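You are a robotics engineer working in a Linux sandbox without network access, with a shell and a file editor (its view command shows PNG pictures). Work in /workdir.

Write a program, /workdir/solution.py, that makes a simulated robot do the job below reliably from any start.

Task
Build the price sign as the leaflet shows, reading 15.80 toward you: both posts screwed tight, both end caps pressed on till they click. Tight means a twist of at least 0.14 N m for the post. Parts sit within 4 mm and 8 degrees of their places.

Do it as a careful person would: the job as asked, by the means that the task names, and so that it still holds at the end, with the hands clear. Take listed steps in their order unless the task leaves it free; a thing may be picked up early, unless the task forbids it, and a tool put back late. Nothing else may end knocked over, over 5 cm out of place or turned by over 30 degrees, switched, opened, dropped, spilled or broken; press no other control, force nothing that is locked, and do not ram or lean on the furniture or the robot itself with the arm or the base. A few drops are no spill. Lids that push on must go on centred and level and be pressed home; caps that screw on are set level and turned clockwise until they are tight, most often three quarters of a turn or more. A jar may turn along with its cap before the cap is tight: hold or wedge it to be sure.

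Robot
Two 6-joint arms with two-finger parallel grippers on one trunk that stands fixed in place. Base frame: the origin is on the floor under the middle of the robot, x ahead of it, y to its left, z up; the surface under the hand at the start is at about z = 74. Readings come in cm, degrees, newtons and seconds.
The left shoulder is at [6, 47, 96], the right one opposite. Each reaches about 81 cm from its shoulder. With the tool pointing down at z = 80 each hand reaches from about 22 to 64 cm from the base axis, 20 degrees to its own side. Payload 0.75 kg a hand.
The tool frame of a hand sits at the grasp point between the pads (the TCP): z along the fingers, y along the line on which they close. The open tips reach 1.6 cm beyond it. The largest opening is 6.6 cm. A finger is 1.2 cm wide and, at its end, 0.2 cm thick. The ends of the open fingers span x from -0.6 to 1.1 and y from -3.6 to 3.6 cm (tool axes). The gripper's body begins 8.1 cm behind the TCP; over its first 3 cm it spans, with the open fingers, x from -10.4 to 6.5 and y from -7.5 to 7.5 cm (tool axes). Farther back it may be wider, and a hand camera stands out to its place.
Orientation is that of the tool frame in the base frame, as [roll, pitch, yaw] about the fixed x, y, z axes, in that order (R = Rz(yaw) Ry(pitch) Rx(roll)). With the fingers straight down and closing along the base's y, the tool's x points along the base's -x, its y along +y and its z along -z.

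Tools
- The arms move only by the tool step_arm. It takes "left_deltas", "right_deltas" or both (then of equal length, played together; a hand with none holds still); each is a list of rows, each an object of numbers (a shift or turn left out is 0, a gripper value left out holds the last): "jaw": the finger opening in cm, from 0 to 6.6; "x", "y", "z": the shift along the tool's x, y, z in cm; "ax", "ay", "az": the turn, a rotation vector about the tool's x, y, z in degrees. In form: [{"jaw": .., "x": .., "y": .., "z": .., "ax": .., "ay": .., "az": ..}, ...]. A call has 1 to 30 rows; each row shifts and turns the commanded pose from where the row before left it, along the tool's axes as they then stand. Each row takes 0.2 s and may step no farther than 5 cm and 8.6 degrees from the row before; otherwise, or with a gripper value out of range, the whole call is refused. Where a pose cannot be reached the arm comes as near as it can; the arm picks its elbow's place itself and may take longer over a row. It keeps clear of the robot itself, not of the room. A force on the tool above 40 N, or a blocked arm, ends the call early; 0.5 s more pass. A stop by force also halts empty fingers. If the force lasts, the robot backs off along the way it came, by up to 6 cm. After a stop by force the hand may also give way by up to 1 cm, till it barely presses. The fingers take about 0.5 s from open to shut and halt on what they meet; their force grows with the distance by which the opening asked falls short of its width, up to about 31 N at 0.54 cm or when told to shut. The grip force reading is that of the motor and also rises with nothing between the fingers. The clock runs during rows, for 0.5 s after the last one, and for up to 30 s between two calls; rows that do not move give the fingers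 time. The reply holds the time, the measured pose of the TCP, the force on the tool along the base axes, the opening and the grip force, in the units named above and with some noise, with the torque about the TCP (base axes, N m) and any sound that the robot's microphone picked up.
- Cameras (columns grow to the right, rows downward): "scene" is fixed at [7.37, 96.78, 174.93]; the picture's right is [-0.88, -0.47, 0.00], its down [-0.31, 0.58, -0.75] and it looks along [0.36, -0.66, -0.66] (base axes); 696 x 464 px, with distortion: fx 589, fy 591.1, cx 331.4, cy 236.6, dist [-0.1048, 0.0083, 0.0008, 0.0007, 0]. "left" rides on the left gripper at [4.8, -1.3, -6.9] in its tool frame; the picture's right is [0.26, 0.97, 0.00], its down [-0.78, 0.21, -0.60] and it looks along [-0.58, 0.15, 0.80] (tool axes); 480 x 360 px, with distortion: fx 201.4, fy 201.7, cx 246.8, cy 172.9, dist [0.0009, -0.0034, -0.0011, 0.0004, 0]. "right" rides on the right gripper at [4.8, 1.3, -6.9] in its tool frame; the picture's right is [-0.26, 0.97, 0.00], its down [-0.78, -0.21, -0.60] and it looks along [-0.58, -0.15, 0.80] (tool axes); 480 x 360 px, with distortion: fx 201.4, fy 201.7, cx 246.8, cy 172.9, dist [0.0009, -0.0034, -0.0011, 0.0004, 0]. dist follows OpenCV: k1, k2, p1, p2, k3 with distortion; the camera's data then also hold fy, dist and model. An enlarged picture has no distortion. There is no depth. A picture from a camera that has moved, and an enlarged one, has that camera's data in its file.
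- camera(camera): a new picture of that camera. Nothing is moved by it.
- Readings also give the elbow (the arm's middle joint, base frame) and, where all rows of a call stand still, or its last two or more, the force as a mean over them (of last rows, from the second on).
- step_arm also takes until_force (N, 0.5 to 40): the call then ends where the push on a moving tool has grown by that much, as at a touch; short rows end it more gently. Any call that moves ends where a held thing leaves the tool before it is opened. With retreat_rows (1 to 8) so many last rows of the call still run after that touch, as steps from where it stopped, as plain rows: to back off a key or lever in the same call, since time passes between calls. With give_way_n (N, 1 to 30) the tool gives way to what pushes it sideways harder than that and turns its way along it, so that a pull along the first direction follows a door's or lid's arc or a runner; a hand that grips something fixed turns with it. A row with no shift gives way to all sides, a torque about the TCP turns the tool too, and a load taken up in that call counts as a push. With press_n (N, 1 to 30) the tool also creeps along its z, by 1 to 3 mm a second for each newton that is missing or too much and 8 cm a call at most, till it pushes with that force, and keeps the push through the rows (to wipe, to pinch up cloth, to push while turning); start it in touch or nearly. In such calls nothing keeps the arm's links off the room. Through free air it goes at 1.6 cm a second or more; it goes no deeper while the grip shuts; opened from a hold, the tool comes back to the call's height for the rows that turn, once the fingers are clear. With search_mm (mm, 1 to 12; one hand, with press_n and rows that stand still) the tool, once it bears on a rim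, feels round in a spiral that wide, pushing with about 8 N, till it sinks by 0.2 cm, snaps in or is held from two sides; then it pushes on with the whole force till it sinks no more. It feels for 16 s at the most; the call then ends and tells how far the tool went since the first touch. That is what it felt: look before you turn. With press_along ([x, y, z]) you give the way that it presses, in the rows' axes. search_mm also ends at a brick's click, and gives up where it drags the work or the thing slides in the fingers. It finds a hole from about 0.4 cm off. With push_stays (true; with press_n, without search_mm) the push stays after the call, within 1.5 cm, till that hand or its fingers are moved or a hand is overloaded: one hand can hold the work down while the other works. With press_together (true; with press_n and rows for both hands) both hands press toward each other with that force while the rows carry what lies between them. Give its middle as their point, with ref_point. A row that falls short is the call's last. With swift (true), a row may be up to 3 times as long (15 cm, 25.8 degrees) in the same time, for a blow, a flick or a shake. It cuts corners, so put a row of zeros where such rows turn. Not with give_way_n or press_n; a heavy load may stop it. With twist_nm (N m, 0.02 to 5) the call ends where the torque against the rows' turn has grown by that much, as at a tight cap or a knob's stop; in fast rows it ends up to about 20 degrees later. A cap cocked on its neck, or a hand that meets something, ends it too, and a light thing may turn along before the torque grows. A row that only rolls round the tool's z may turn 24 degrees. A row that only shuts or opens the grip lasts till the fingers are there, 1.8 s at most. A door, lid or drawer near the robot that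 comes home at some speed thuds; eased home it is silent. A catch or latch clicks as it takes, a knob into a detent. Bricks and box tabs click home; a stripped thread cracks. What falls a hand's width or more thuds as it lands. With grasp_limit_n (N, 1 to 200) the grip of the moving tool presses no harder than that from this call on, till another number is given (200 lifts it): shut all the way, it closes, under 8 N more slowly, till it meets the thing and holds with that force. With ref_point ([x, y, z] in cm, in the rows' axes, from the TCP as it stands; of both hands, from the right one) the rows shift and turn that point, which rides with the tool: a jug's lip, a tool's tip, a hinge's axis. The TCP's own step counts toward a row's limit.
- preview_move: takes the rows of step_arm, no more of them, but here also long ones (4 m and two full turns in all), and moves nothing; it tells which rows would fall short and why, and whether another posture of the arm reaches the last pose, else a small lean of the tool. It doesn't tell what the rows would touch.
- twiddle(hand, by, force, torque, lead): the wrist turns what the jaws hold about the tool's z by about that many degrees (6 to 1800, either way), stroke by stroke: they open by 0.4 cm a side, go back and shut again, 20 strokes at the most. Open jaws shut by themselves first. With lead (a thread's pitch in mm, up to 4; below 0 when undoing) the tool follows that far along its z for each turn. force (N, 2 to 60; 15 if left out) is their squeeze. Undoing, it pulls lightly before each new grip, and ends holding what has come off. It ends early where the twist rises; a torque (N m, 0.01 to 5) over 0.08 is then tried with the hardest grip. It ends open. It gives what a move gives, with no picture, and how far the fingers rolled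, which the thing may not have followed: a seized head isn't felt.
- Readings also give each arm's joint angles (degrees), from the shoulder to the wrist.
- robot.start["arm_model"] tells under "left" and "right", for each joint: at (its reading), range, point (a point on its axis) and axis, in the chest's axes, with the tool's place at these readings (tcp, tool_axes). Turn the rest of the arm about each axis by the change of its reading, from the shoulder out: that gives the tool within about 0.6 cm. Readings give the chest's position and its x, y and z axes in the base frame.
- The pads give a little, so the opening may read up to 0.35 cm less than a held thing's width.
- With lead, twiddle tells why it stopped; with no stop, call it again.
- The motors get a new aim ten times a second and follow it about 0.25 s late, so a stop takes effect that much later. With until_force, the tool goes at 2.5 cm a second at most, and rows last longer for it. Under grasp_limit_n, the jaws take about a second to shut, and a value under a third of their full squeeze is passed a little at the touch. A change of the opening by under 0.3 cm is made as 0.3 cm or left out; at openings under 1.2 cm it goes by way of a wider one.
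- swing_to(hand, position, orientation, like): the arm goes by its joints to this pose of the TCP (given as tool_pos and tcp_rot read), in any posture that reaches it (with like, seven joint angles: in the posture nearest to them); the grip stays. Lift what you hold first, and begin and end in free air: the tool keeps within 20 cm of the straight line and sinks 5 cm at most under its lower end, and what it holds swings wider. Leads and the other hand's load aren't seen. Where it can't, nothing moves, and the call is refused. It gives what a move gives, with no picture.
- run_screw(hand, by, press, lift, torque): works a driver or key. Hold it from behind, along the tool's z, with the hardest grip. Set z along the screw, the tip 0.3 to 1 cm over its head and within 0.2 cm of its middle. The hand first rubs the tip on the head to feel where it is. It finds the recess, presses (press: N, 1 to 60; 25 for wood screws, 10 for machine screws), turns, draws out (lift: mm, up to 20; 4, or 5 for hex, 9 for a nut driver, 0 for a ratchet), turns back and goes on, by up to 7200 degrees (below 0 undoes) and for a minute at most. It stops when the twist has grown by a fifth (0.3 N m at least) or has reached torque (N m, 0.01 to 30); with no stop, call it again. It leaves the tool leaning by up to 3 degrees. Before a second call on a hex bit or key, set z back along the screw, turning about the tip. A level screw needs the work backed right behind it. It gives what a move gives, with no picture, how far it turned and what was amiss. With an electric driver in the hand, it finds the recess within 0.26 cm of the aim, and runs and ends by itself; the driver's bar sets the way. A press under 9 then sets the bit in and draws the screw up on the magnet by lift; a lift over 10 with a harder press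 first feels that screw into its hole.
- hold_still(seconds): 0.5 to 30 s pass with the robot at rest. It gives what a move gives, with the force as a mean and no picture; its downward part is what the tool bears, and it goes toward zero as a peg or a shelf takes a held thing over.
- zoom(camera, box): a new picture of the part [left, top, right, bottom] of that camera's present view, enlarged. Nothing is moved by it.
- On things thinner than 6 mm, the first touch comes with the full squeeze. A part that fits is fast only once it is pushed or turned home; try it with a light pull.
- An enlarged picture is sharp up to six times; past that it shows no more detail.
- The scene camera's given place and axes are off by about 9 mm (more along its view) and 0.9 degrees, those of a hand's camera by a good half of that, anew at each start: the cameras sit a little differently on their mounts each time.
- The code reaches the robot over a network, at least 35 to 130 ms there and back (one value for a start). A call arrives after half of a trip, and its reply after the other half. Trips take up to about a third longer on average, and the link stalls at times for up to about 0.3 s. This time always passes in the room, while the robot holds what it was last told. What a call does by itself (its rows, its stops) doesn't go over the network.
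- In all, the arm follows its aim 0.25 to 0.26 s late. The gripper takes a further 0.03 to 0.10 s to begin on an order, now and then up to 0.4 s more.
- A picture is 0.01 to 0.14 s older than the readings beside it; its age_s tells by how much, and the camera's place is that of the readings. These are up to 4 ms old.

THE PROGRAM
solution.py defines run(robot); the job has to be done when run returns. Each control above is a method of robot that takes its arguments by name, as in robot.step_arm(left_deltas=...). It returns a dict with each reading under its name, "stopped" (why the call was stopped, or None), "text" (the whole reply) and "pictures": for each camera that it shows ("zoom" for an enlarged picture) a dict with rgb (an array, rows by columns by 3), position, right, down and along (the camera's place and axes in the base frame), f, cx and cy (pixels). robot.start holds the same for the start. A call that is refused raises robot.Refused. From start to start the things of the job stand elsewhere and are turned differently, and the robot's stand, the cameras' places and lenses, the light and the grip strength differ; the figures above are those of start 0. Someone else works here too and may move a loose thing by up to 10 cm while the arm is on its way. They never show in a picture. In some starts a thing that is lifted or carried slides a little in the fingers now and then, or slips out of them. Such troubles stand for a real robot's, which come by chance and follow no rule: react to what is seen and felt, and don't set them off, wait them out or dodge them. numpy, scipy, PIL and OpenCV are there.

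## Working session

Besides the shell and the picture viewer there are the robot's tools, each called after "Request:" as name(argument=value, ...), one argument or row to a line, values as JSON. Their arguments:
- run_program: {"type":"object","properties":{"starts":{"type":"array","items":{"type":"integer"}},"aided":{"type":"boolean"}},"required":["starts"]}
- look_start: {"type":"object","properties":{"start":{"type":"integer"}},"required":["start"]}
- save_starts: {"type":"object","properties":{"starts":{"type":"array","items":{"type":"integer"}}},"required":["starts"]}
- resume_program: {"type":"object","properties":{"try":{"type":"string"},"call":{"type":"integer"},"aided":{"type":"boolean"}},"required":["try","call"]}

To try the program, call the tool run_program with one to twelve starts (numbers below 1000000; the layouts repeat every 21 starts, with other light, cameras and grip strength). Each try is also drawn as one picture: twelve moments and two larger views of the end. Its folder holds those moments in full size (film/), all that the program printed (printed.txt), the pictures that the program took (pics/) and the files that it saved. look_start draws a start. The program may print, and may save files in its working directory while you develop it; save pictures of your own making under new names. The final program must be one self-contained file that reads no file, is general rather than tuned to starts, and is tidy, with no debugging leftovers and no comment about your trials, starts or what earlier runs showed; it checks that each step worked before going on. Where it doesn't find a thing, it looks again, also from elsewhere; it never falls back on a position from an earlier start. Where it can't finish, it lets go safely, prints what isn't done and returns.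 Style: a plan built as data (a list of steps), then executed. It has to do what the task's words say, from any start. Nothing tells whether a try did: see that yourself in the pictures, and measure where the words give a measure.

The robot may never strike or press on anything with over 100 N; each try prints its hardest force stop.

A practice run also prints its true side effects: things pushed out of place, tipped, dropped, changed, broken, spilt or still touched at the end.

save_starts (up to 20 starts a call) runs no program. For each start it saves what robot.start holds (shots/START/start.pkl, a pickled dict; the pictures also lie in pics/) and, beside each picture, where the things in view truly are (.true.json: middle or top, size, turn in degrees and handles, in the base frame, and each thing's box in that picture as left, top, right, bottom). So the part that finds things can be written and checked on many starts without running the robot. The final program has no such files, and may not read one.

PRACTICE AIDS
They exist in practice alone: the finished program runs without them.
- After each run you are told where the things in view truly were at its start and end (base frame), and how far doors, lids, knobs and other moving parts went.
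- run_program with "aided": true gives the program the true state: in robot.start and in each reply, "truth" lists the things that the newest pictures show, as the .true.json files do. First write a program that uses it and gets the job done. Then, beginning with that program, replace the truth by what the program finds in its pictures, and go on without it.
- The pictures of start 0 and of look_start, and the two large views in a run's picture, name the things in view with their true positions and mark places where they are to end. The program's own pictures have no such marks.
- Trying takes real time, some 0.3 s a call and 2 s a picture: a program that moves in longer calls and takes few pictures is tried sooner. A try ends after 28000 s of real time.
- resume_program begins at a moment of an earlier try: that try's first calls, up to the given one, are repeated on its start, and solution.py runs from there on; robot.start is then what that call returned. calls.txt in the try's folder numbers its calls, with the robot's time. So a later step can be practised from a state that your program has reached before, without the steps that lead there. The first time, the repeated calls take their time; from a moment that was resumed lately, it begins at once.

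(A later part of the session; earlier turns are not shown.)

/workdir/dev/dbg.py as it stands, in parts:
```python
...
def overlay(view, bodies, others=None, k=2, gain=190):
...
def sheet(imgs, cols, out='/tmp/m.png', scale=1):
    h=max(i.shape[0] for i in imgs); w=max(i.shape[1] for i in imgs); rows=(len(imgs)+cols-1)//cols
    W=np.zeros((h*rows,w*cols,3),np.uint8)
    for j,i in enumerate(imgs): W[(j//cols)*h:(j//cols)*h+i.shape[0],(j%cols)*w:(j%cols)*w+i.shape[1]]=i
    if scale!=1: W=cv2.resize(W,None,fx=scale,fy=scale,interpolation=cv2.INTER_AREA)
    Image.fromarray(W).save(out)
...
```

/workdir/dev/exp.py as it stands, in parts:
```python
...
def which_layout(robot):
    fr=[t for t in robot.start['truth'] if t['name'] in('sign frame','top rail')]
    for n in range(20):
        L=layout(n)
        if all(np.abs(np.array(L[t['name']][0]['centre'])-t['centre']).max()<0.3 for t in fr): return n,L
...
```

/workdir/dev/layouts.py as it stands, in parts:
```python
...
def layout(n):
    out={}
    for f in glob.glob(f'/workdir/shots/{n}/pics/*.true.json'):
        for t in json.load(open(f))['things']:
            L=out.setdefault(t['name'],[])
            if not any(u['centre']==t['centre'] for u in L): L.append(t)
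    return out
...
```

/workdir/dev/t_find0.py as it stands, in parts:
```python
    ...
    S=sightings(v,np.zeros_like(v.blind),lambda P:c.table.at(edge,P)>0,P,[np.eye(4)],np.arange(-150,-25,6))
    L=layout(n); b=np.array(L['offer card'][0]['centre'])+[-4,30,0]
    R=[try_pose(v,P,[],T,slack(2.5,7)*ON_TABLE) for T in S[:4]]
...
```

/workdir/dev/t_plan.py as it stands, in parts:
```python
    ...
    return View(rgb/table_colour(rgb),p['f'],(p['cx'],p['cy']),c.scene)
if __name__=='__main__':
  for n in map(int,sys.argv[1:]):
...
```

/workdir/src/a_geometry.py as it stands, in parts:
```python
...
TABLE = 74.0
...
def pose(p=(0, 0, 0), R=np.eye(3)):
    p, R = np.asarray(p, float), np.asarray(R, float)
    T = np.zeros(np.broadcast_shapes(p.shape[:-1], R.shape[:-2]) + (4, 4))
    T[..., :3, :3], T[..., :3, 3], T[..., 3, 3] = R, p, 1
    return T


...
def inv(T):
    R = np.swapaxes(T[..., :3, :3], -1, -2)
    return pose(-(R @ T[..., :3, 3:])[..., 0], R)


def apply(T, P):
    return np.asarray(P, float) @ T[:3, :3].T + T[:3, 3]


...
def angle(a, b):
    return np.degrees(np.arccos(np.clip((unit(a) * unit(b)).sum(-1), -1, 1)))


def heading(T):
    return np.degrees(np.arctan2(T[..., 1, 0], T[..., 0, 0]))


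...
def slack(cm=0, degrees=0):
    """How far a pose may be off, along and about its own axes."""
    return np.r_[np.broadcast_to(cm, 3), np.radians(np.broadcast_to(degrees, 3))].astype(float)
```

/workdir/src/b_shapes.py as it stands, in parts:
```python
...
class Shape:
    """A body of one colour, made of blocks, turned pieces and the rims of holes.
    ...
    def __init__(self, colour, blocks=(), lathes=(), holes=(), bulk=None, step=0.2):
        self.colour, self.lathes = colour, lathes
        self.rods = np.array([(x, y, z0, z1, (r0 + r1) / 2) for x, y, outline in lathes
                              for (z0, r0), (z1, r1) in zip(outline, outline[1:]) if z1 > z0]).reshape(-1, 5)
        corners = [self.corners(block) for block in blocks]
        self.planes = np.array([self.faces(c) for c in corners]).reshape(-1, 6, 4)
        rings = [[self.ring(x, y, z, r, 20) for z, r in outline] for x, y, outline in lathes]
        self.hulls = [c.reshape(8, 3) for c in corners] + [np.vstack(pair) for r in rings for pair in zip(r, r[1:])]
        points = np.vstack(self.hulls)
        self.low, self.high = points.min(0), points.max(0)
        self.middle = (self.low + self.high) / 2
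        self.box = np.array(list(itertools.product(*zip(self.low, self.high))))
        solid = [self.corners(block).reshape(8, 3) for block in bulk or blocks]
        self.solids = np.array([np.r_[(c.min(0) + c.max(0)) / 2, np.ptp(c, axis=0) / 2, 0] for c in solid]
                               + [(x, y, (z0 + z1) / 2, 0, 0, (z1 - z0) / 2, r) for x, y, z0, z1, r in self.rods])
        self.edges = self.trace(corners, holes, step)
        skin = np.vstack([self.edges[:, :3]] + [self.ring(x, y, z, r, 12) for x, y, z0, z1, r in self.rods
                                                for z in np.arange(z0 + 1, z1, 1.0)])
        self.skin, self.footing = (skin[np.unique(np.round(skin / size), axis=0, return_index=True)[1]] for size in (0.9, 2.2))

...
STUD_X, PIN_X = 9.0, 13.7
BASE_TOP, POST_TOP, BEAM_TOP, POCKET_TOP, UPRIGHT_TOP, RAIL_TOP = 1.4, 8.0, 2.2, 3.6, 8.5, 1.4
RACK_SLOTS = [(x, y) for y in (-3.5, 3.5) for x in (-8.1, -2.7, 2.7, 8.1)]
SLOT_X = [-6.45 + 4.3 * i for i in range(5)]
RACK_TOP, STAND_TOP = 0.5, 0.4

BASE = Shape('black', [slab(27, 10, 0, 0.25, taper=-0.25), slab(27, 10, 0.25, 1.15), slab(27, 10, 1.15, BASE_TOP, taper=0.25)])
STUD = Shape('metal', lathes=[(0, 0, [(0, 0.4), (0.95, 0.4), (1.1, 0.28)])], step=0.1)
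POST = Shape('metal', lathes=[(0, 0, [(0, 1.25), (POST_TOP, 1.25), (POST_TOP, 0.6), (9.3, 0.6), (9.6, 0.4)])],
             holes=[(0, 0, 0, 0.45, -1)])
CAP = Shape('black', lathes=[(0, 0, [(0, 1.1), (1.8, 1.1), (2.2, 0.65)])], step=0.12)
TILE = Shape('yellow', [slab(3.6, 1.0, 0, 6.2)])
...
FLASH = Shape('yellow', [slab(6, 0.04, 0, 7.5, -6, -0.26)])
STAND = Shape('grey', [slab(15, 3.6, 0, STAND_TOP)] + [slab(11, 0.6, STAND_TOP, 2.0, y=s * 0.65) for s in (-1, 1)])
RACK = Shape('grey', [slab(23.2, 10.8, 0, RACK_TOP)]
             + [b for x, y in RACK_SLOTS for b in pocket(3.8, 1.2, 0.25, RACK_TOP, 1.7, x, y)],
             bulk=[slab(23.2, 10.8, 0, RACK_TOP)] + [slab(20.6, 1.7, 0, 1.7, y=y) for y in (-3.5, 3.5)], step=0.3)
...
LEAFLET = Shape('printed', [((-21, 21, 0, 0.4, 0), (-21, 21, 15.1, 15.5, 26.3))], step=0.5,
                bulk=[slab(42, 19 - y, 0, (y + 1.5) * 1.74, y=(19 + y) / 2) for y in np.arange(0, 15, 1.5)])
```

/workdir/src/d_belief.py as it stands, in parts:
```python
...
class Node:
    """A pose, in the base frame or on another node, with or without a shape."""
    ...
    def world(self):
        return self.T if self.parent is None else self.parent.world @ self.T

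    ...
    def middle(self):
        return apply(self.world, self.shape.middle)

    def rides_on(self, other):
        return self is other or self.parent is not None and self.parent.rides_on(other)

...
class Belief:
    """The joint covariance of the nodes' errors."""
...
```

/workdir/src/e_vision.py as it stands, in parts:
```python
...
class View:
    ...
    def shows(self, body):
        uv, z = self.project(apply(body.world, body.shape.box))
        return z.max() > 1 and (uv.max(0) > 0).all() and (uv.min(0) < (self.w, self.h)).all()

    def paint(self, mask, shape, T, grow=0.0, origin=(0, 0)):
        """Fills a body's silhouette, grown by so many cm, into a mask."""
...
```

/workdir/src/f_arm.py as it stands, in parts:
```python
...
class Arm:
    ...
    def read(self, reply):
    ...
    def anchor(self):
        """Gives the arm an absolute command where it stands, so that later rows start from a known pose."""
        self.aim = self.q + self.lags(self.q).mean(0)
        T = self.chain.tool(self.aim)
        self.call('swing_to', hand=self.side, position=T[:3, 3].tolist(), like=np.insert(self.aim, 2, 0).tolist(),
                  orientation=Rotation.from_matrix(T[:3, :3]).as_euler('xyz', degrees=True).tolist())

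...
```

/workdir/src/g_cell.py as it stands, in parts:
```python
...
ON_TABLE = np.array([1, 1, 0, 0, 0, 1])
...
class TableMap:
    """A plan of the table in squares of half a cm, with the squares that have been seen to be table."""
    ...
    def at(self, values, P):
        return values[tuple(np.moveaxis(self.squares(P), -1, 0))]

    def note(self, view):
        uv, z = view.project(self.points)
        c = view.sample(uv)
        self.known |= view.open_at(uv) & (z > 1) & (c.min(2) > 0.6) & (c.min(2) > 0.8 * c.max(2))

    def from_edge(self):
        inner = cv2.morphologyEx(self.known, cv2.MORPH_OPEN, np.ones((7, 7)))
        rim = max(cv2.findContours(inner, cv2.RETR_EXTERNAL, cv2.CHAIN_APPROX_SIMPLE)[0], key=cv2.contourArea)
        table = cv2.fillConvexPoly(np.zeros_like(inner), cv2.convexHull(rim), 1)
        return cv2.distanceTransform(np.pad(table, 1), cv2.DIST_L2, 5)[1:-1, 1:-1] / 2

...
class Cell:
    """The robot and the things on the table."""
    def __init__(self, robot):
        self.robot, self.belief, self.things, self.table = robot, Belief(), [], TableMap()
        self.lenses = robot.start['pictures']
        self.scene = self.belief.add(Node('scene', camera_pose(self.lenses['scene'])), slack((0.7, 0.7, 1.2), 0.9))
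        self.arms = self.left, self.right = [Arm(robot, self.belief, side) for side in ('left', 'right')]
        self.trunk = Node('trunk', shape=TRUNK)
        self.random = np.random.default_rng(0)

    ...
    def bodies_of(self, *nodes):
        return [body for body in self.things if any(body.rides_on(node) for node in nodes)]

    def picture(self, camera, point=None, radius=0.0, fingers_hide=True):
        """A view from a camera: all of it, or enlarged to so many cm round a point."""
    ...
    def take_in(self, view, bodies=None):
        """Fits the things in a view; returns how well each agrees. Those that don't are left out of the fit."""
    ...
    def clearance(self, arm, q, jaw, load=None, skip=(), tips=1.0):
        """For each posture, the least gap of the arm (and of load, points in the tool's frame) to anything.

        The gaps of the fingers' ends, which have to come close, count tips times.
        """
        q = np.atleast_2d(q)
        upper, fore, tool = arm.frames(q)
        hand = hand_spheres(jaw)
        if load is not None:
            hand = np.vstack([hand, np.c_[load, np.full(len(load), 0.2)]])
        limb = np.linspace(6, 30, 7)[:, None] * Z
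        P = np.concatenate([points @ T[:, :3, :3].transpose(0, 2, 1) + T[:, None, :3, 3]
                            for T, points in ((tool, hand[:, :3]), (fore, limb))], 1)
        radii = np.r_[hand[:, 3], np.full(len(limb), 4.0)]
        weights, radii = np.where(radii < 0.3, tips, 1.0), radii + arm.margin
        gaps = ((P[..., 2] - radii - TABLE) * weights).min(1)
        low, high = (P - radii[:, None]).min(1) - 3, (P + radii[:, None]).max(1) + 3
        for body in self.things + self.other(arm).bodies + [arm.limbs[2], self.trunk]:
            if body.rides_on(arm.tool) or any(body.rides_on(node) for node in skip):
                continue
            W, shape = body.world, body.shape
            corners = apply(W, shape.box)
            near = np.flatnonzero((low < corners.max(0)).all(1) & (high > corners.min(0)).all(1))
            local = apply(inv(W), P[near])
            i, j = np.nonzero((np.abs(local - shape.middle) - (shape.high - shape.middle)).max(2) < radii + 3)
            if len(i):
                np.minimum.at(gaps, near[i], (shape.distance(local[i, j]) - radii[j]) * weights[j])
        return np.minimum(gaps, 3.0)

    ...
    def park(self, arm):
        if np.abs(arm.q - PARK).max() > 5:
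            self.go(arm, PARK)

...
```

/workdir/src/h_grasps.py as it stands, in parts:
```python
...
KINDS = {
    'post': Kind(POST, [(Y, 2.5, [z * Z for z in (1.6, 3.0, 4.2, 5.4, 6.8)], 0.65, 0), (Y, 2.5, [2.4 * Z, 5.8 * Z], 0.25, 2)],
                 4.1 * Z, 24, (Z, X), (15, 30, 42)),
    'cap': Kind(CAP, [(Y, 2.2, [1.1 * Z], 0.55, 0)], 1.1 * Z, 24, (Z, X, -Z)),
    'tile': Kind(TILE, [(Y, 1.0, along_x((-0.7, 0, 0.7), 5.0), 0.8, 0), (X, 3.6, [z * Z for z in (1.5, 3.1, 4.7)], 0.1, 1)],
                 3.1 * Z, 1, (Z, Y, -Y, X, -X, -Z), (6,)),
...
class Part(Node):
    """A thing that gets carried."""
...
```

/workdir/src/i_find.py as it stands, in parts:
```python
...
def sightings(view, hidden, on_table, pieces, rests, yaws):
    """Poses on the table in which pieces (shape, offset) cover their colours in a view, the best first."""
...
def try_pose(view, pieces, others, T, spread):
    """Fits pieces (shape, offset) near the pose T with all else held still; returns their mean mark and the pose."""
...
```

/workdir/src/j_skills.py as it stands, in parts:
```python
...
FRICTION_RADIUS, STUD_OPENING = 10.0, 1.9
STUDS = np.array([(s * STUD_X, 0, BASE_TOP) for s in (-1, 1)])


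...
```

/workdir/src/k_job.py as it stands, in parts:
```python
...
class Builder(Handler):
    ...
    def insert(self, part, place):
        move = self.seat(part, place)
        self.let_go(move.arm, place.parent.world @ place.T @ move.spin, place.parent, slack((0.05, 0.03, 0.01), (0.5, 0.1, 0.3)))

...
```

```bash
cd /workdir; cat >> src/i_find.py <<'E'


def distinct(poses, shape, spins, count):
    """The first few of the poses that differ from one another by more than a symmetry."""
    kept, boxes = [], np.array([apply(spin, shape.box) for spin in spins])
    for T in poses:
        gaps = [np.abs(apply(T, boxes) - apply(other, shape.box)).max((1, 2)).min() for other in kept]
        if len(kept) < count and min(gaps, default=np.inf) > 0.8 + 0.05 * shape.span:
            kept.append(T)
    return kept


LOOKOUTS = [(60, 25), (60, -25), (40, -25), (40, 25), (68, 8), (66, -35), (66, 38), (33, 0), (40, -48), (40, 48)]


class Surveyor(Cell):
    """Knows which things there are, and finds those that are missing."""

    def __init__(self, robot):
        super().__init__(robot)
        self.everything = []
        self.rack = self.enlist(Node('rack', shape=RACK))
        self.racked = [self.enlist(Part('tile', KINDS['tile']), self.rack, pose((*slot, RACK_TOP)), slack((0.03, 0.03, 0), (0.5, 0, 0.3)))
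                       for slot in RACK_SLOTS]
        self.leaflet, self.stand = self.enlist(Node('leaflet', shape=LEAFLET)), self.enlist(Node('card stand', shape=STAND))
        self.card = self.enlist(Part('card', KINDS['card']), self.stand, pose(STAND_TOP * Z), slack((0.1, 0.05, 0), (1.5, 0, 0.3)))
        self.enlist(Node('flash', shape=FLASH), self.card)
        self.frame, self.rail = (self.enlist(Part(name, KINDS[name])) for name in ('frame', 'rail'))
        self.base = self.enlist(Node('base', shape=BASE))
        self.posts, self.caps = ([self.enlist(Part(name, KINDS[name])) for _ in range(2)] for name in ('post', 'cap'))
        for stud, post in zip(STUDS, self.posts):
            self.enlist(Node('stud', shape=STUD), self.base, pose(stud))
            self.enlist(Node('spigot', shape=SPIGOT), post)

    def enlist(self, node, parent=None, T=np.eye(4), spread=None):
        """Adds a thing that is yet to be found, or one that rides on another, fixed there unless it has a spread."""
        node.T, node.parent = T, parent
        self.everything.append(node)
        if parent is None:
            self.missing.append(node)
        if parent is None or spread is not None:
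            self.belief.add(node, slack() if spread is None else spread)
        return node

    def set_missing(self, node, missing):
        self.missing = [body for body in self.everything if (missing if body is node else body in self.missing)]
        self.things = [body for body in self.everything if not any(body.rides_on(other) for other in self.missing)]

    def pieces(self, node):
        return [(body.shape, inv(node.world) @ body.world) for body in self.everything if body.rides_on(node)]

    def guesses(self, node, view):
        """Where a view suggests that a thing lies on the table."""
        shape, loose = node.shape, isinstance(node, Part)
        hidden, edge = np.zeros_like(view.blind), self.table.from_edge()
        for body in self.things:
            if view.shows(body) and not (shape is TILE and body.shape in (RACK, BASE)):
                view.paint(hidden, body.shape, body.world, 0.3)
        pieces = [piece for piece in self.pieces(node) if piece[0] not in (STUD, SPIGOT)]
        yaws = np.arange(*((0, 360) if loose else (-168, -10)), 6 if shape.span > 15 else 15)
        poses = sightings(view, hidden, lambda P: self.table.at(edge, P) > 0.5, pieces, node.kind.rests if loose else [np.eye(4)], yaws)
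        return distinct(poses, shape, node.kind.spins if loose else [np.eye(4)], 20)

    def locate(self, node, view):
        """Looks for a missing thing in a view, and closely at each place where it seems to be."""
        shape, pieces, guesses = node.shape, self.pieces(node), self.guesses(node, view)
        spread = slack(2.5, 7) if node is self.leaflet else slack(0.3 + shape.span / 50, 5)
        for _ in range(3):
            if not guesses:
                return
            middles = np.array([apply(T, shape.middle) for T in guesses])
            near = np.linalg.norm(middles - middles[0], axis=1) < shape.span / 2
            close = self.picture(view.camera, middles[0], 0.55 * shape.span + 3)
            others = [body for body in self.things if close.shows(body)]
            trials = [try_pose(close, pieces, others, T, spread * ON_TABLE) for T in np.array(guesses)[near][:8]]
            for _, T in sorted(trials, key=lambda trial: -trial[0])[:2]:
                trials.append(try_pose(close, pieces, others, T, spread * ON_TABLE))
            mark, T = max(trials, key=lambda trial: trial[0])
            log('   locate', node.name, view.camera.name, apply(T, shape.middle), heading(T).round(), np.array([t[0] for t in trials]))
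            if mark > (0.4 if node is self.leaflet else 0.6):
                self.belief.pin(node, T, None, slack(3, 8) * ON_TABLE, pose(apply(T, shape.middle)))
                self.set_missing(node, False)
                fit(self.belief, close, self.bodies_of(node), others + self.bodies_of(node), search=False)
                return
            guesses = [T for T, tried in zip(guesses, near) if not tried]

    def search(self, camera):
        """Fits the known things in a camera's view, and looks in it for the missing ones."""
        view = self.picture(camera)
        self.table.note(view)
        self.take_in(view)
        for node in list(self.missing):
            self.locate(node, view)
E
python3 - <<'E'
def sub(f,a,b):
    s=open(f).read(); assert a in s,(f,a); open(f,'w').write(s.replace(a,b,1))
sub('src/b_shapes.py',"        self.middle = (self.low + self.high) / 2\n","        self.middle, self.span = (self.low + self.high) / 2, np.linalg.norm(self.high - self.low)\n")
sub('src/b_shapes.py',"""POST = Shape('metal', lathes=[(0, 0, [(0, 1.25), (POST_TOP, 1.25), (POST_TOP, 0.6), (9.3, 0.6), (9.6, 0.4)])],
             holes=[(0, 0, 0, 0.45, -1)])
""","""SPIGOT = Shape('metal', lathes=[(0, 0, [(POST_TOP, 0.6), (9.3, 0.6), (9.6, 0.4)])])
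POST = Shape('metal', lathes=[(0, 0, [(0, 1.25), (POST_TOP, 1.25), *SPIGOT.lathes[0][2]])], holes=[(0, 0, 0, 0.45, -1)])
""")
sub('src/b_shapes.py',"RACK_TOP, STAND_TOP = 0.5, 0.4\n","RACK_TOP, STAND_TOP = 0.5, 0.4\nSTUDS = np.array([(s * STUD_X, 0, BASE_TOP) for s in (-1, 1)])\n")
sub('src/j_skills.py',"STUDS = np.array([(s * STUD_X, 0, BASE_TOP) for s in (-1, 1)])\n","")
sub('src/g_cell.py',"self.robot, self.belief, self.things, self.table = robot, Belief(), [], TableMap()","self.robot, self.belief, self.table = robot, Belief(), TableMap()\n        self.things, self.missing = [], []")
sub('src/g_cell.py',"        gaps = ((P[..., 2] - radii - TABLE) * weights).min(1)\n","        floor = TABLE + max((max(body.shape.high[2], 7.0) for body in self.missing), default=0.0)\n        gaps = ((P[..., 2] - radii - floor) * weights).min(1)\n")
E
cat > dev/t_find.py <<'E'
from t_plan import *
from i_find import *
import builtins
class FakeZoom(Fake):
    def zoom(s,camera,box):
        p=s.start['pictures'][camera]; K=np.array([[p['f'],0,p['cx']],[0,p.get('fy',p['f']),p['cy']],[0,0,1]]); D=np.array(p['dist']); h,w=p['rgb'].shape[:2]
        c=cv2.undistortPoints(np.array([[[(box[0]+box[2])/2,(box[1]+box[3])/2]]]),K,D)[0,0]; f=p['f']*w/(box[2]-box[0])
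        K2=np.array([[f,0,w/2-f*c[0]],[0,f,h/2-f*c[1]],[0,0,1]]); m=cv2.initUndistortRectifyMap(K,D,None,K2,(w,h),cv2.CV_32FC1)
        return {'pictures':{'zoom':dict(rgb=cv2.remap(p['rgb'],*m,cv2.INTER_CUBIC),f=f,cx=K2[0,2],cy=K2[1,2])}}
def errors(c,L):
    card=np.array(L['offer card'][0]['centre']); b=card+[-4,30,0]; out=[]
    T={'base':[(b,-90)],'rack':[(b+[-5,30,0],-90)],'card stand':[(card,-90)]}
    for k,n in(('frame','sign frame'),('rail','top rail'),('post','post'),('cap','end cap')): T[k]=[(np.array(t['centre']),t['yaw']) for t in L[n]]
    off=c.base.middle[:2]-b[:2] if c.base in c.things else 0
    for t in c.everything:
        if t.name in T:
            if t in c.missing: out.append('-'+t.name); continue
            p,y=min(T[t.name],key=lambda e:np.linalg.norm(e[0][:2]-t.middle[:2])); d=np.linalg.norm(t.middle[:2]-p[:2]-off)
            h=np.degrees(np.arctan2(t.world[1,2],t.world[0,2])) if t.name=='post' else heading(t.world); m={'rail':180,'cap':1e-3}.get(t.name,360); a=(h-y+m/2)%m-m/2
            up=angle(t.world[:3,2],Z)
            if d>1.5 or abs(a)>5 or abs(up-(90 if t.name=='post' else 0))>5: out.append('%s WRONG %.1fcm %.0fdeg up%.0f'%(t.name,d,a,up))
    return out
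if __name__=='__main__':
  ims=[]
  for n in map(int,sys.argv[1:]):
    lines=[]; builtins.log=lambda *a: lines.append(' '.join(map(str,a)))
    r=FakeZoom(n); c=Surveyor(r); t=time.time(); c.search(c.scene)
    print(n,'%.0fs'%(time.time()-t),errors(c,layout(n%21)),'leaflet' if c.leaflet in c.missing else '')
    if os.environ.get('V'): print('\n'.join(lines))
    im=overlay(c.picture(c.scene),c.things,k=1); cv2.putText(im,str(n),(5,30),0,1,(0,255,0),2); ims.append(im)
  sheet(ims[:6],2)
E
timeout 570 python3 dev/t_find.py 0 1 2 6 8 11 10 12 13 14 15 16 17 18 19
```

```text
0 9s ['-card stand', '-post', '-cap', '-cap'] 
1 8s ['-rack', '-rail', 'post WRONG 19.6cm 129deg up90', '-post', '-cap', '-cap'] 
2 7s ['-card stand', '-rail', 'cap WRONG 0.6cm 0deg up90', '-cap'] 
6 7s ['-card stand', '-rail', 'post WRONG 1.6cm -180deg up90', '-cap', '-cap'] 
8 9s ['-rack', '-card stand', '-frame', '-rail', '-base', '-post', '-post', '-cap', '-cap'] 
11 8s ['-rack', '-card stand', '-post', '-cap', '-cap'] 
10 7s ['-card stand', '-base', '-post', '-post', '-cap', '-cap'] 
12 8s ['-card stand', '-post', '-cap', '-cap'] 
13 9s ['-card stand', '-rail', '-cap', '-cap'] 
14 7s ['-card stand', '-rail', 'post WRONG 28.7cm -152deg up90', 'cap WRONG 53.5cm 0deg up90', '-cap'] 
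15 8s ['-rack', '-card stand', 'post WRONG 26.2cm 137deg up90', '-post', 'cap WRONG 0.9cm -0deg up90', '-cap'] 
16 8s ['-card stand', '-post', 'cap WRONG 29.0cm -0deg up90', '-cap'] 
17 9s ['-rack', '-card stand', '-base', '-post', '-post', '-cap', '-cap'] 
18 7s ['-card stand', '-rail', 'post WRONG 0.4cm 90deg up90', '-cap', '-cap'] 
19 6s ['rack WRONG 1.6cm -1deg up0', '-card stand', '-frame', '-rail', '-base', 'post WRONG 1.8cm -1deg up90', 'post WRONG 37.5cm -111deg up90', '-cap', '-cap'] 
```

```bash
cd /workdir; cat > solution.py <<'E'
import sys; sys.path.insert(0,'/workdir/dev')
from dbg import *
def run(robot):
    c=Cell(robot)
    for arm in c.arms: arm.anchor()
    for arm in c.arms: c.park(arm)
    out={'start':robot.start,'zooms':[]}
    r=robot.camera(camera='scene'); out['parked']=r
    out['full']=robot.zoom(camera='scene',box=[0,0,696,464])['pictures']['zoom']
    p=r['pictures']['scene']; G=np.array([(x,y,77) for x in range(26,76,4) for y in range(-48,56,4)],float)
    C=apply(inv(c.scene.T),G); uv=p['f']*C[:,:2]/C[:,2:]+(p['cx'],p['cy'])
    for i in range(4):
        for j in range(4):
            box=[i*165.5,j*110,i*165.5+199,j*110+133]
            if ((uv>box[:2])&(uv<box[2:])).all(1).any(): out['zooms'].append(robot.zoom(camera='scene',box=box)['pictures']['zoom'])
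    pickle.dump(out,open('data.pkl','wb'))
E
```

```text
(no output)
```

Request:
run_program(
  starts=[21,22,23,24,25,28,29,32,33,36,37,38],
  aided=true,
)

```text
start 21: the program ran to its end; ended at 13 s after 20 calls; force stops 0; side effects: none; picture: runs/033_start21/film.png
truly, at the start (base frame, cm): sign frame middle [49.7, -29.2, 79.5], turned -86.0 degrees; figure one tile middle [51.5, 26.9, 77.6], turned -90.0 degrees; figure five tile middle [58.5, 37.7, 77.6], turned -90.0 degrees; point tile middle [51.5, 32.3, 77.6], turned -90.0 degrees; figure eight tile middle [51.5, 43.1, 77.6], turned -90.0 degrees; figure zero tile middle [58.5, 43.1, 77.6], turned -90.0 degrees; top rail middle [57.0, -29.0, 75.4], turned -96.0 degrees; offer card middle [64.0, -25.0, 78.1], turned -90.0 degrees; post middle [44.1, 11.6, 75.2], turned -101.0 degrees; post middle [69.8, -22.9, 75.2], turned -74.0 degrees; end cap middle [38.6, 8.8, 75.1], turned -174.0 degrees; end cap middle [40.0, -13.2, 75.1], turned 108.0 degrees; sign base middle [60.0, 5.0, 75.2], turned -90.0 degrees; figure nine tile middle [58.5, 26.9, 77.6], turned -90.0 degrees; figure three tile middle [51.5, 37.7, 77.6], turned -90.0 degrees; figure six tile middle [58.5, 32.3, 77.6], turned -90.0 degrees
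truly, at the end (base frame, cm): sign frame middle [49.7, -29.2, 79.5], turned -86.0 degrees; figure one tile middle [51.5, 26.9, 77.6], turned -90.0 degrees; figure five tile middle [58.5, 37.7, 77.6], turned -90.0 degrees; point tile middle [51.5, 32.3, 77.6], turned -90.0 degrees; figure eight tile middle [51.5, 43.1, 77.6], turned -90.0 degrees; figure zero tile middle [58.5, 43.1, 77.6], turned -90.0 degrees; top rail middle [57.0, -29.0, 75.4], turned -96.0 degrees; offer card middle [64.0, -25.0, 78.1], turned -90.0 degrees; post middle [44.1, 11.6, 75.2], turned -101.0 degrees; post middle [69.8, -22.9, 75.2], turned -74.0 degrees; end cap middle [38.6, 8.8, 75.1], turned -174.0 degrees; end cap middle [40.0, -13.2, 75.1], turned 108.0 degrees

start 22: the program ran to its end; ended at 14 s after 19 calls; force stops 0; side effects: none; picture: runs/033_start22/film.png
truly, at the start (base frame, cm): sign frame middle [48.8, -20.1, 79.5], turned -68.0 degrees; figure one tile middle [56.5, 31.9, 77.6], turned -90.0 degrees; figure five tile middle [63.5, 42.7, 77.6], turned -90.0 degrees; point tile middle [56.5, 37.3, 77.6], turned -90.0 degrees; figure eight tile middle [56.5, 48.1, 77.6], turned -90.0 degrees; figure zero tile middle [63.5, 48.1, 77.6], turned -90.0 degrees; top rail middle [60.2, -21.3, 75.4], turned -85.0 degrees; offer card middle [69.0, -20.0, 78.1], turned -90.0 degrees; post middle [46.2, 44.2, 75.2], turned -129.0 degrees; post middle [50.4, 2.4, 75.2], turned -15.0 degrees; end cap middle [48.1, 21.6, 75.1], turned -46.0 degrees; end cap middle [53.8, 16.2, 75.1], turned 63.0 degrees; figure nine tile middle [63.5, 31.9, 77.6], turned -90.0 degrees; figure three tile middle [56.5, 42.7, 77.6], turned -90.0 degrees;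 sign base middle [65.0, 10.0, 75.2], turned -90.0 degrees; figure six tile middle [63.5, 37.3, 77.6], turned -90.0 degrees
truly, at the end (base frame, cm): sign frame middle [48.8, -20.1, 79.5], turned -68.0 degrees; figure one tile middle [56.5, 31.9, 77.6], turned -90.0 degrees; figure five tile middle [63.5, 42.7, 77.6], turned -90.0 degrees; point tile middle [56.5, 37.3, 77.6], turned -90.0 degrees; figure eight tile middle [56.5, 48.1, 77.6], turned -90.0 degrees; figure zero tile middle [63.5, 48.1, 77.6], turned -90.0 degrees; top rail middle [60.2, -21.3, 75.4], turned -85.0 degrees; offer card middle [69.0, -20.0, 78.1], turned -90.0 degrees; post middle [46.2, 44.2, 75.2], turned -129.0 degrees; post middle [50.4, 2.4, 75.2], turned -15.0 degrees; end cap middle [48.1, 21.6, 75.1], turned -46.0 degrees; end cap middle [53.8, 16.2, 75.1], turned 63.0 degrees

start 23: the program ran to its end; ended at 13 s after 20 calls; force stops 0; side effects: none; picture: runs/033_start23/film.png
truly, at the start (base frame, cm): sign frame middle [46.2, -29.7, 79.5], turned -92.0 degrees; figure one tile middle [56.5, 31.9, 77.6], turned -90.0 degrees; figure five tile middle [63.5, 42.7, 77.6], turned -90.0 degrees; point tile middle [56.5, 37.3, 77.6], turned -90.0 degrees; figure eight tile middle [56.5, 48.1, 77.6], turned -90.0 degrees; figure zero tile middle [63.5, 48.1, 77.6], turned -90.0 degrees; top rail middle [41.2, -7.8, 75.4], turned -16.0 degrees; offer card middle [69.0, -20.0, 78.1], turned -90.0 degrees; post middle [48.6, 22.7, 75.2], turned -95.0 degrees; post middle [51.9, 10.2, 75.2], turned -91.0 degrees; end cap middle [55.2, 19.8, 75.1], turned 157.0 degrees; end cap middle [46.1, 9.2, 75.1], turned -51.0 degrees; figure nine tile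 middle [63.5, 31.9, 77.6], turned -90.0 degrees; figure three tile middle [56.5, 42.7, 77.6], turned -90.0 degrees; figure six tile middle [63.5, 37.3, 77.6], turned -90.0 degrees; sign base middle [65.0, 10.0, 75.2], turned -90.0 degrees
truly, at the end (base frame, cm): sign frame middle [46.2, -29.7, 79.5], turned -92.0 degrees; figure one tile middle [56.5, 31.9, 77.6], turned -90.0 degrees; figure five tile middle [63.5, 42.7, 77.6], turned -90.0 degrees; point tile middle [56.5, 37.3, 77.6], turned -90.0 degrees; figure eight tile middle [56.5, 48.1, 77.6], turned -90.0 degrees; figure zero tile middle [63.5, 48.1, 77.6], turned -90.0 degrees; top rail middle [41.2, -7.8, 75.4], turned -16.0 degrees; offer card middle [69.0, -20.0, 78.1], turned -90.0 degrees; post middle [48.6, 22.7, 75.2], turned -95.0 degrees; post middle [51.9, 10.2, 75.2], turned -91.0 degrees; end cap middle [55.2, 19.8, 75.1], turned 157.0 degrees; end cap middle [46.1, 9.2, 75.1], turned -51.0 degrees

start 24: the program ran to its end; ended at 13 s after 16 calls; force stops 0; side effects: none; picture: runs/033_start24/film.png
truly, at the start (base frame, cm): sign frame middle [35.6, -25.6, 79.5], turned 89.0 degrees; figure one tile middle [51.5, 16.9, 77.6], turned -90.0 degrees; figure five tile middle [58.5, 27.7, 77.6], turned -90.0 degrees; point tile middle [51.5, 22.3, 77.6], turned -90.0 degrees; figure eight tile middle [51.5, 33.1, 77.6], turned -90.0 degrees; figure zero tile middle [58.5, 33.1, 77.6], turned -90.0 degrees; top rail middle [53.1, -37.4, 75.4], turned 101.0 degrees; offer card middle [64.0, -35.0, 78.1], turned -90.0 degrees; post middle [38.7, 10.0, 75.2], turned 97.0 degrees; post middle [70.9, -19.4, 75.2], turned 44.0 degrees; end cap middle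 [46.4, 12.8, 75.1], turned -104.0 degrees; end cap middle [50.2, -5.5, 75.1], turned 53.0 degrees; sign base middle [60.0, -5.0, 75.2], turned -90.0 degrees; figure nine tile middle [58.5, 16.9, 77.6], turned -90.0 degrees; figure three tile middle [51.5, 27.7, 77.6], turned -90.0 degrees
truly, at the end (base frame, cm): sign frame middle [35.6, -25.6, 79.5], turned 89.0 degrees; figure one tile middle [51.5, 16.9, 77.6], turned -90.0 degrees; figure five tile middle [58.5, 27.7, 77.6], turned -90.0 degrees; point tile middle [51.5, 22.3, 77.6], turned -90.0 degrees; figure eight tile middle [51.5, 33.1, 77.6], turned -90.0 degrees; figure zero tile middle [58.5, 33.1, 77.6], turned -90.0 degrees; top rail middle [53.1, -37.4, 75.4], turned 101.0 degrees; offer card middle [64.0, -35.0, 78.1], turned -90.0 degrees; post middle [38.7, 10.0, 75.2], turned 97.0 degrees; post middle [70.9, -19.4, 75.2], turned 44.0 degrees; end cap middle [46.4, 12.8, 75.1], turned -104.0 degrees; end cap middle [50.2, -5.5, 75.1], turned 53.0 degrees

start 25: the program ran to its end; ended at 13 s after 20 calls; force stops 0; side effects: none; picture: runs/033_start25/film.png
truly, at the start (base frame, cm): sign frame middle [42.3, -8.5, 79.5], turned -7.0 degrees; figure one tile middle [46.5, 31.9, 77.6], turned -90.0 degrees; figure five tile middle [53.5, 42.7, 77.6], turned -90.0 degrees; point tile middle [46.5, 37.3, 77.6], turned -90.0 degrees; figure eight tile middle [46.5, 48.1, 77.6], turned -90.0 degrees; figure zero tile middle [53.5, 48.1, 77.6], turned -90.0 degrees; top rail middle [46.8, -33.3, 75.4], turned -95.0 degrees; offer card middle [59.0, -20.0, 78.1], turned -90.0 degrees; post middle [41.8, 44.4, 75.2], turned -59.0 degrees; post middle [39.7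, -21.4, 75.2], turned -103.0 degrees; end cap middle [43.7, 16.9, 75.1], turned -119.0 degrees; end cap middle [33.2, 16.2, 75.1], turned -36.0 degrees; sign base middle [55.0, 10.0, 75.2], turned -90.0 degrees; figure nine tile middle [53.5, 31.9, 77.6], turned -90.0 degrees; figure six tile middle [53.5, 37.3, 77.6], turned -90.0 degrees; figure three tile middle [46.5, 42.7, 77.6], turned -90.0 degrees
truly, at the end (base frame, cm): sign frame middle [42.3, -8.5, 79.5], turned -7.0 degrees; figure one tile middle [46.5, 31.9, 77.6], turned -90.0 degrees; figure five tile middle [53.5, 42.7, 77.6], turned -90.0 degrees; point tile middle [46.5, 37.3, 77.6], turned -90.0 degrees; figure eight tile middle [46.5, 48.1, 77.6], turned -90.0 degrees; figure zero tile middle [53.5, 48.1, 77.6], turned -90.0 degrees; top rail middle [46.8, -33.3, 75.4], turned -95.0 degrees; offer card middle [59.0, -20.0, 78.1], turned -90.0 degrees; post middle [41.8, 44.4, 75.2], turned -59.0 degrees; post middle [39.7, -21.4, 75.2], turned -103.0 degrees; end cap middle [43.7, 16.9, 75.1], turned -119.0 degrees; end cap middle [33.2, 16.2, 75.1], turned -36.0 degrees; figure three tile middle [46.5, 42.7, 77.6], turned -90.0 degrees

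start 28: the program ran to its end; ended at 12 s after 16 calls; force stops 0; side effects: none; picture: runs/033_start28/film.png
truly, at the start (base frame, cm): sign frame middle [35.1, -20.7, 79.5], turned 130.0 degrees; figure one tile middle [51.5, 31.9, 77.6], turned -90.0 degrees; figure five tile middle [58.5, 42.7, 77.6], turned -90.0 degrees; point tile middle [51.5, 37.3, 77.6], turned -90.0 degrees; figure eight tile middle [51.5, 48.1, 77.6], turned -90.0 degrees; figure zero tile middle [58.5, 48.1, 77.6], turned -90.0 degrees; top rail middle [56.9, -25.5, 75.4], turned -84.0 degrees; offer card middle [64.0, -20.0, 78.1], turned -90.0 degrees; post middle [37.0, 34.6, 75.2], turned 116.0 degrees; post middle [47.5, -1.2, 75.2], turned -25.0 degrees; end cap middle [71.4, 23.7, 75.1], turned -52.0 degrees; end cap middle [47.1, 14.2, 75.1], turned 52.0 degrees; sign base middle [60.0, 10.0, 75.2], turned -90.0 degrees; figure nine tile middle [58.5, 31.9, 77.6], turned -90.0 degrees; figure three tile middle [51.5, 42.7, 77.6], turned -90.0 degrees; figure six tile middle [58.5, 37.3, 77.6], turned -90.0 degrees
truly, at the end (base frame, cm): sign frame middle [35.1, -20.7, 79.5], turned 130.0 degrees; figure one tile middle [51.5, 31.9, 77.6], turned -90.0 degrees; figure five tile middle [58.5, 42.7, 77.6], turned -90.0 degrees; point tile middle [51.5, 37.3, 77.6], turned -90.0 degrees; figure eight tile middle [51.5, 48.1, 77.6], turned -90.0 degrees; figure zero tile middle [58.5, 48.1, 77.6], turned -90.0 degrees; top rail middle [56.9, -25.5, 75.4], turned -84.0 degrees; offer card middle [64.0, -20.0, 78.1], turned -90.0 degrees; post middle [37.0, 34.6, 75.2], turned 116.0 degrees; post middle [47.5, -1.2, 75.2], turned -25.0 degrees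; end cap middle [71.4, 23.7, 75.1], turned -52.0 degrees; end cap middle [47.1, 14.2, 75.1], turned 52.0 degrees

start 29: the program ran to its end; ended at 12 s after 18 calls; force stops 0; side effects: none; picture: runs/033_start29/film.png
truly, at the start (base frame, cm): sign frame middle [54.6, -23.4, 79.5], turned -84.0 degrees; figure one tile middle [56.5, 31.9, 77.6], turned -90.0 degrees; figure five tile middle [63.5, 42.7, 77.6], turned -90.0 degrees; point tile middle [56.5, 37.3, 77.6], turned -90.0 degrees; figure eight tile middle [56.5, 48.1, 77.6], turned -90.0 degrees; figure zero tile middle [63.5, 48.1, 77.6], turned -90.0 degrees; top rail middle [62.6, -25.1, 75.4], turned -92.0 degrees; offer card middle [69.0, -20.0, 78.1], turned -90.0 degrees; post middle [47.2, 38.6, 75.2], turned -149.0 degrees; post middle [44.4, -11.3, 75.2], turned 47.0 degrees; end cap middle [50.2, 14.1, 75.1], turned 15.0 degrees; end cap middle [56.6, 4.3, 75.1], turned -163.0 degrees; sign base middle [65.0, 10.0, 75.2], turned -90.0 degrees; figure nine tile middle [63.5, 31.9, 77.6], turned -90.0 degrees
truly, at the end (base frame, cm): sign frame middle [54.6, -23.4, 79.5], turned -84.0 degrees; figure one tile middle [56.5, 31.9, 77.6], turned -90.0 degrees; figure five tile middle [63.5, 42.7, 77.6], turned -90.0 degrees; point tile middle [56.5, 37.3, 77.6], turned -90.0 degrees; figure eight tile middle [56.5, 48.1, 77.6], turned -90.0 degrees; figure zero tile middle [63.5, 48.1, 77.6], turned -90.0 degrees; top rail middle [62.6, -25.1, 75.4], turned -92.0 degrees; offer card middle [69.0, -20.0, 78.1], turned -90.0 degrees; post middle [47.2, 38.6, 75.2], turned -149.0 degrees; post middle [44.4, -11.3, 75.2], turned 47.0 degrees; end cap middle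 [50.2, 14.1, 75.1], turned 15.0 degrees; end cap middle [56.6, 4.3, 75.1], turned -163.0 degrees

start 32: the program ran to its end; ended at 10 s after 17 calls; force stops 0; side effects: none; picture: runs/033_start32/film.png
truly, at the start (base frame, cm): sign frame middle [56.6, -16.2, 79.5], turned -90.0 degrees; figure one tile middle [56.5, 31.9, 77.6], turned -90.0 degrees; figure five tile middle [63.5, 42.7, 77.6], turned -90.0 degrees; point tile middle [56.5, 37.3, 77.6], turned -90.0 degrees; figure eight tile middle [56.5, 48.1, 77.6], turned -90.0 degrees; figure zero tile middle [63.5, 48.1, 77.6], turned -90.0 degrees; top rail middle [61.3, -25.1, 75.4], turned -89.0 degrees; offer card middle [69.0, -20.0, 78.1], turned -90.0 degrees; post middle [68.6, 32.2, 75.2], turned 82.0 degrees; post middle [38.0, -17.1, 75.2], turned -71.0 degrees; end cap middle [47.6, 24.2, 75.1], turned -43.0 degrees; end cap middle [44.5, 2.5, 75.1], turned -168.0 degrees; figure three tile middle [56.5, 42.7, 77.6], turned -90.0 degrees
truly, at the end (base frame, cm): sign frame middle [56.6, -16.2, 79.5], turned -90.0 degrees; figure one tile middle [56.5, 31.9, 77.6], turned -90.0 degrees; figure five tile middle [63.5, 42.7, 77.6], turned -90.0 degrees; point tile middle [56.5, 37.3, 77.6], turned -90.0 degrees; figure eight tile middle [56.5, 48.1, 77.6], turned -90.0 degrees; figure zero tile middle [63.5, 48.1, 77.6], turned -90.0 degrees; top rail middle [61.3, -25.1, 75.4], turned -89.0 degrees; offer card middle [69.0, -20.0, 78.1], turned -90.0 degrees; post middle [68.6, 32.2, 75.2], turned 82.0 degrees; post middle [38.0, -17.1, 75.2], turned -71.0 degrees; end cap middle [47.6, 24.2, 75.1], turned -43.0 degrees; end cap middle [44.5, 2.5,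 75.1], turned -168.0 degrees

start 33: the program ran to its end; ended at 13 s after 16 calls; force stops 0; side effects: none; picture: runs/033_start33/film.png
truly, at the start (base frame, cm): sign frame middle [52.3, -22.7, 79.5], turned -90.0 degrees; figure one tile middle [56.5, 31.9, 77.6], turned -90.0 degrees; figure five tile middle [63.5, 42.7, 77.6], turned -90.0 degrees; point tile middle [56.5, 37.3, 77.6], turned -90.0 degrees; figure eight tile middle [56.5, 48.1, 77.6], turned -90.0 degrees; figure zero tile middle [63.5, 48.1, 77.6], turned -90.0 degrees; top rail middle [60.9, -20.8, 75.4], turned -76.0 degrees; offer card middle [69.0, -20.0, 78.1], turned -90.0 degrees; post middle [55.5, 11.1, 75.2], turned -113.0 degrees; post middle [41.0, -1.1, 75.2], turned -127.0 degrees; end cap middle [38.9, 34.3, 75.1], turned -50.0 degrees; end cap middle [47.3, -21.9, 75.1], turned -80.0 degrees; figure nine tile middle [63.5, 31.9, 77.6], turned -90.0 degrees; figure three tile middle [56.5, 42.7, 77.6], turned -90.0 degrees; figure six tile middle [63.5, 37.3, 77.6], turned -90.0 degrees; sign base middle [65.0, 10.0, 75.2], turned -90.0 degrees
truly, at the end (base frame, cm): sign frame middle [52.3, -22.7, 79.5], turned -90.0 degrees; figure one tile middle [56.5, 31.9, 77.6], turned -90.0 degrees; figure five tile middle [63.5, 42.7, 77.6], turned -90.0 degrees; point tile middle [56.5, 37.3, 77.6], turned -90.0 degrees; figure eight tile middle [56.5, 48.1, 77.6], turned -90.0 degrees; figure zero tile middle [63.5, 48.1, 77.6], turned -90.0 degrees; top rail middle [60.9, -20.8, 75.4], turned -76.0 degrees; offer card middle [69.0, -20.0, 78.1], turned -90.0 degrees; post middle [55.5, 11.1, 75.2], turned -113.0 degrees; post middle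 [41.0, -1.1, 75.2], turned -127.0 degrees; end cap middle [38.9, 34.3, 75.1], turned -50.0 degrees; end cap middle [47.3, -21.9, 75.1], turned -80.0 degrees

start 36: the program ran to its end; ended at 13 s after 19 calls; force stops 0; side effects: none; picture: runs/033_start36/film.png
truly, at the start (base frame, cm): sign frame middle [38.1, -23.9, 79.5], turned -103.0 degrees; figure one tile middle [46.5, 31.9, 77.6], turned -90.0 degrees; figure five tile middle [53.5, 42.7, 77.6], turned -90.0 degrees; point tile middle [46.5, 37.3, 77.6], turned -90.0 degrees; figure eight tile middle [46.5, 48.1, 77.6], turned -90.0 degrees; figure zero tile middle [53.5, 48.1, 77.6], turned -90.0 degrees; top rail middle [46.8, -20.6, 75.4], turned -92.0 degrees; offer card middle [59.0, -20.0, 78.1], turned -90.0 degrees; post middle [69.8, 12.6, 75.2], turned 42.0 degrees; post middle [35.1, 5.6, 75.2], turned 10.0 degrees; end cap middle [40.4, 18.8, 75.1], turned 157.0 degrees; end cap middle [36.7, 10.9, 75.1], turned -16.0 degrees; sign base middle [55.0, 10.0, 75.2], turned -90.0 degrees; figure nine tile middle [53.5, 31.9, 77.6], turned -90.0 degrees; figure six tile middle [53.5, 37.3, 77.6], turned -90.0 degrees; figure three tile middle [46.5, 42.7, 77.6], turned -90.0 degrees
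truly, at the end (base frame, cm): sign frame middle [38.1, -23.9, 79.5], turned -103.0 degrees; figure one tile middle [46.5, 31.9, 77.6], turned -90.0 degrees; figure five tile middle [53.5, 42.7, 77.6], turned -90.0 degrees; point tile middle [46.5, 37.3, 77.6], turned -90.0 degrees; figure eight tile middle [46.5, 48.1, 77.6], turned -90.0 degrees; figure zero tile middle [53.5, 48.1, 77.6], turned -90.0 degrees; top rail middle [46.8, -20.6, 75.4], turned -92.0 degrees; offer card middle [59.0, -20.0, 78.1], turned -90.0 degrees; post middle [69.8, 12.6, 75.2], turned 42.0 degrees; post middle [35.1, 5.6, 75.2], turned 10.0 degrees; end cap middle [40.4, 18.8, 75.1], turned 157.0 degrees; end cap middle [36.7, 10.9, 75.1], turned -16.0 degrees; figure three tile middle [46.5, 42.7, 77.6], turned -90.0 degrees

start 37: the program ran to its end; ended at 12 s after 17 calls; force stops 0; side effects: none; picture: runs/033_start37/film.png
truly, at the start (base frame, cm): sign frame middle [34.9, -25.9, 79.5], turned 159.0 degrees; figure one tile middle [51.5, 16.9, 77.6], turned -90.0 degrees; figure five tile middle [58.5, 27.7, 77.6], turned -90.0 degrees; point tile middle [51.5, 22.3, 77.6], turned -90.0 degrees; figure eight tile middle [51.5, 33.1, 77.6], turned -90.0 degrees; figure zero tile middle [58.5, 33.1, 77.6], turned -90.0 degrees; top rail middle [57.8, -43.0, 75.4], turned 87.0 degrees; offer card middle [64.0, -35.0, 78.1], turned -90.0 degrees; post middle [59.1, 11.5, 75.2], turned 176.0 degrees; post middle [42.3, -1.0, 75.2], turned -120.0 degrees; end cap middle [69.9, 12.5, 75.1], turned 81.0 degrees; end cap middle [46.7, -15.2, 75.1], turned -7.0 degrees; figure nine tile middle [58.5, 16.9, 77.6], turned -90.0 degrees; figure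 three tile middle [51.5, 27.7, 77.6], turned -90.0 degrees; figure six tile middle [58.5, 22.3, 77.6], turned -90.0 degrees; sign base middle [60.0, -5.0, 75.2], turned -90.0 degrees
truly, at the end (base frame, cm): sign frame middle [34.9, -25.9, 79.5], turned 159.0 degrees; figure one tile middle [51.5, 16.9, 77.6], turned -90.0 degrees; figure five tile middle [58.5, 27.7, 77.6], turned -90.0 degrees; point tile middle [51.5, 22.3, 77.6], turned -90.0 degrees; figure eight tile middle [51.5, 33.1, 77.6], turned -90.0 degrees; figure zero tile middle [58.5, 33.1, 77.6], turned -90.0 degrees; top rail middle [57.8, -43.0, 75.4], turned 87.0 degrees; offer card middle [64.0, -35.0, 78.1], turned -90.0 degrees; post middle [59.1, 11.5, 75.2], turned 176.0 degrees; post middle [42.3, -1.0, 75.2], turned -120.0 degrees; end cap middle [69.9, 12.5, 75.1], turned 81.0 degrees; end cap middle [46.7, -15.2, 75.1], turned -7.0 degrees

start 38: the program ran to its end; ended at 13 s after 18 calls; force stops 0; side effects: none; picture: runs/033_start38/film.png
truly, at the start (base frame, cm): sign frame middle [42.1, -25.5, 79.5], turned -64.0 degrees; figure one tile middle [51.5, 26.9, 77.6], turned -90.0 degrees; figure five tile middle [58.5, 37.7, 77.6], turned -90.0 degrees; point tile middle [51.5, 32.3, 77.6], turned -90.0 degrees; figure eight tile middle [51.5, 43.1, 77.6], turned -90.0 degrees; figure zero tile middle [58.5, 43.1, 77.6], turned -90.0 degrees; top rail middle [57.0, -34.2, 75.4], turned -97.0 degrees; offer card middle [64.0, -25.0, 78.1], turned -90.0 degrees; post middle [65.2, 39.3, 75.3], turned -60.0 degrees; post middle [39.6, 0.5, 75.2], turned 37.0 degrees; end cap middle [44.3, 22.4, 75.1], turned 56.0 degrees; end cap middle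 [48.8, -8.7, 75.1], turned 60.0 degrees; figure nine tile middle [58.5, 26.9, 77.6], turned -90.0 degrees; sign base middle [60.0, 5.0, 75.2], turned -90.0 degrees; figure three tile middle [51.5, 37.7, 77.6], turned -90.0 degrees; figure six tile middle [58.5, 32.3, 77.6], turned -90.0 degrees
truly, at the end (base frame, cm): sign frame middle [42.1, -25.5, 79.5], turned -64.0 degrees; figure one tile middle [51.5, 26.9, 77.6], turned -90.0 degrees; figure five tile middle [58.5, 37.7, 77.6], turned -90.0 degrees; point tile middle [51.5, 32.3, 77.6], turned -90.0 degrees; figure eight tile middle [51.5, 43.1, 77.6], turned -90.0 degrees; figure zero tile middle [58.5, 43.1, 77.6], turned -90.0 degrees; top rail middle [57.0, -34.2, 75.4], turned -97.0 degrees; offer card middle [64.0, -25.0, 78.1], turned -90.0 degrees; post middle [65.2, 39.3, 75.3], turned -60.0 degrees; post middle [39.6, 0.5, 75.2], turned 37.0 degrees; end cap middle [44.3, 22.4, 75.1], turned 56.0 degrees; end cap middle [48.8, -8.7, 75.1], turned 60.0 degrees
```

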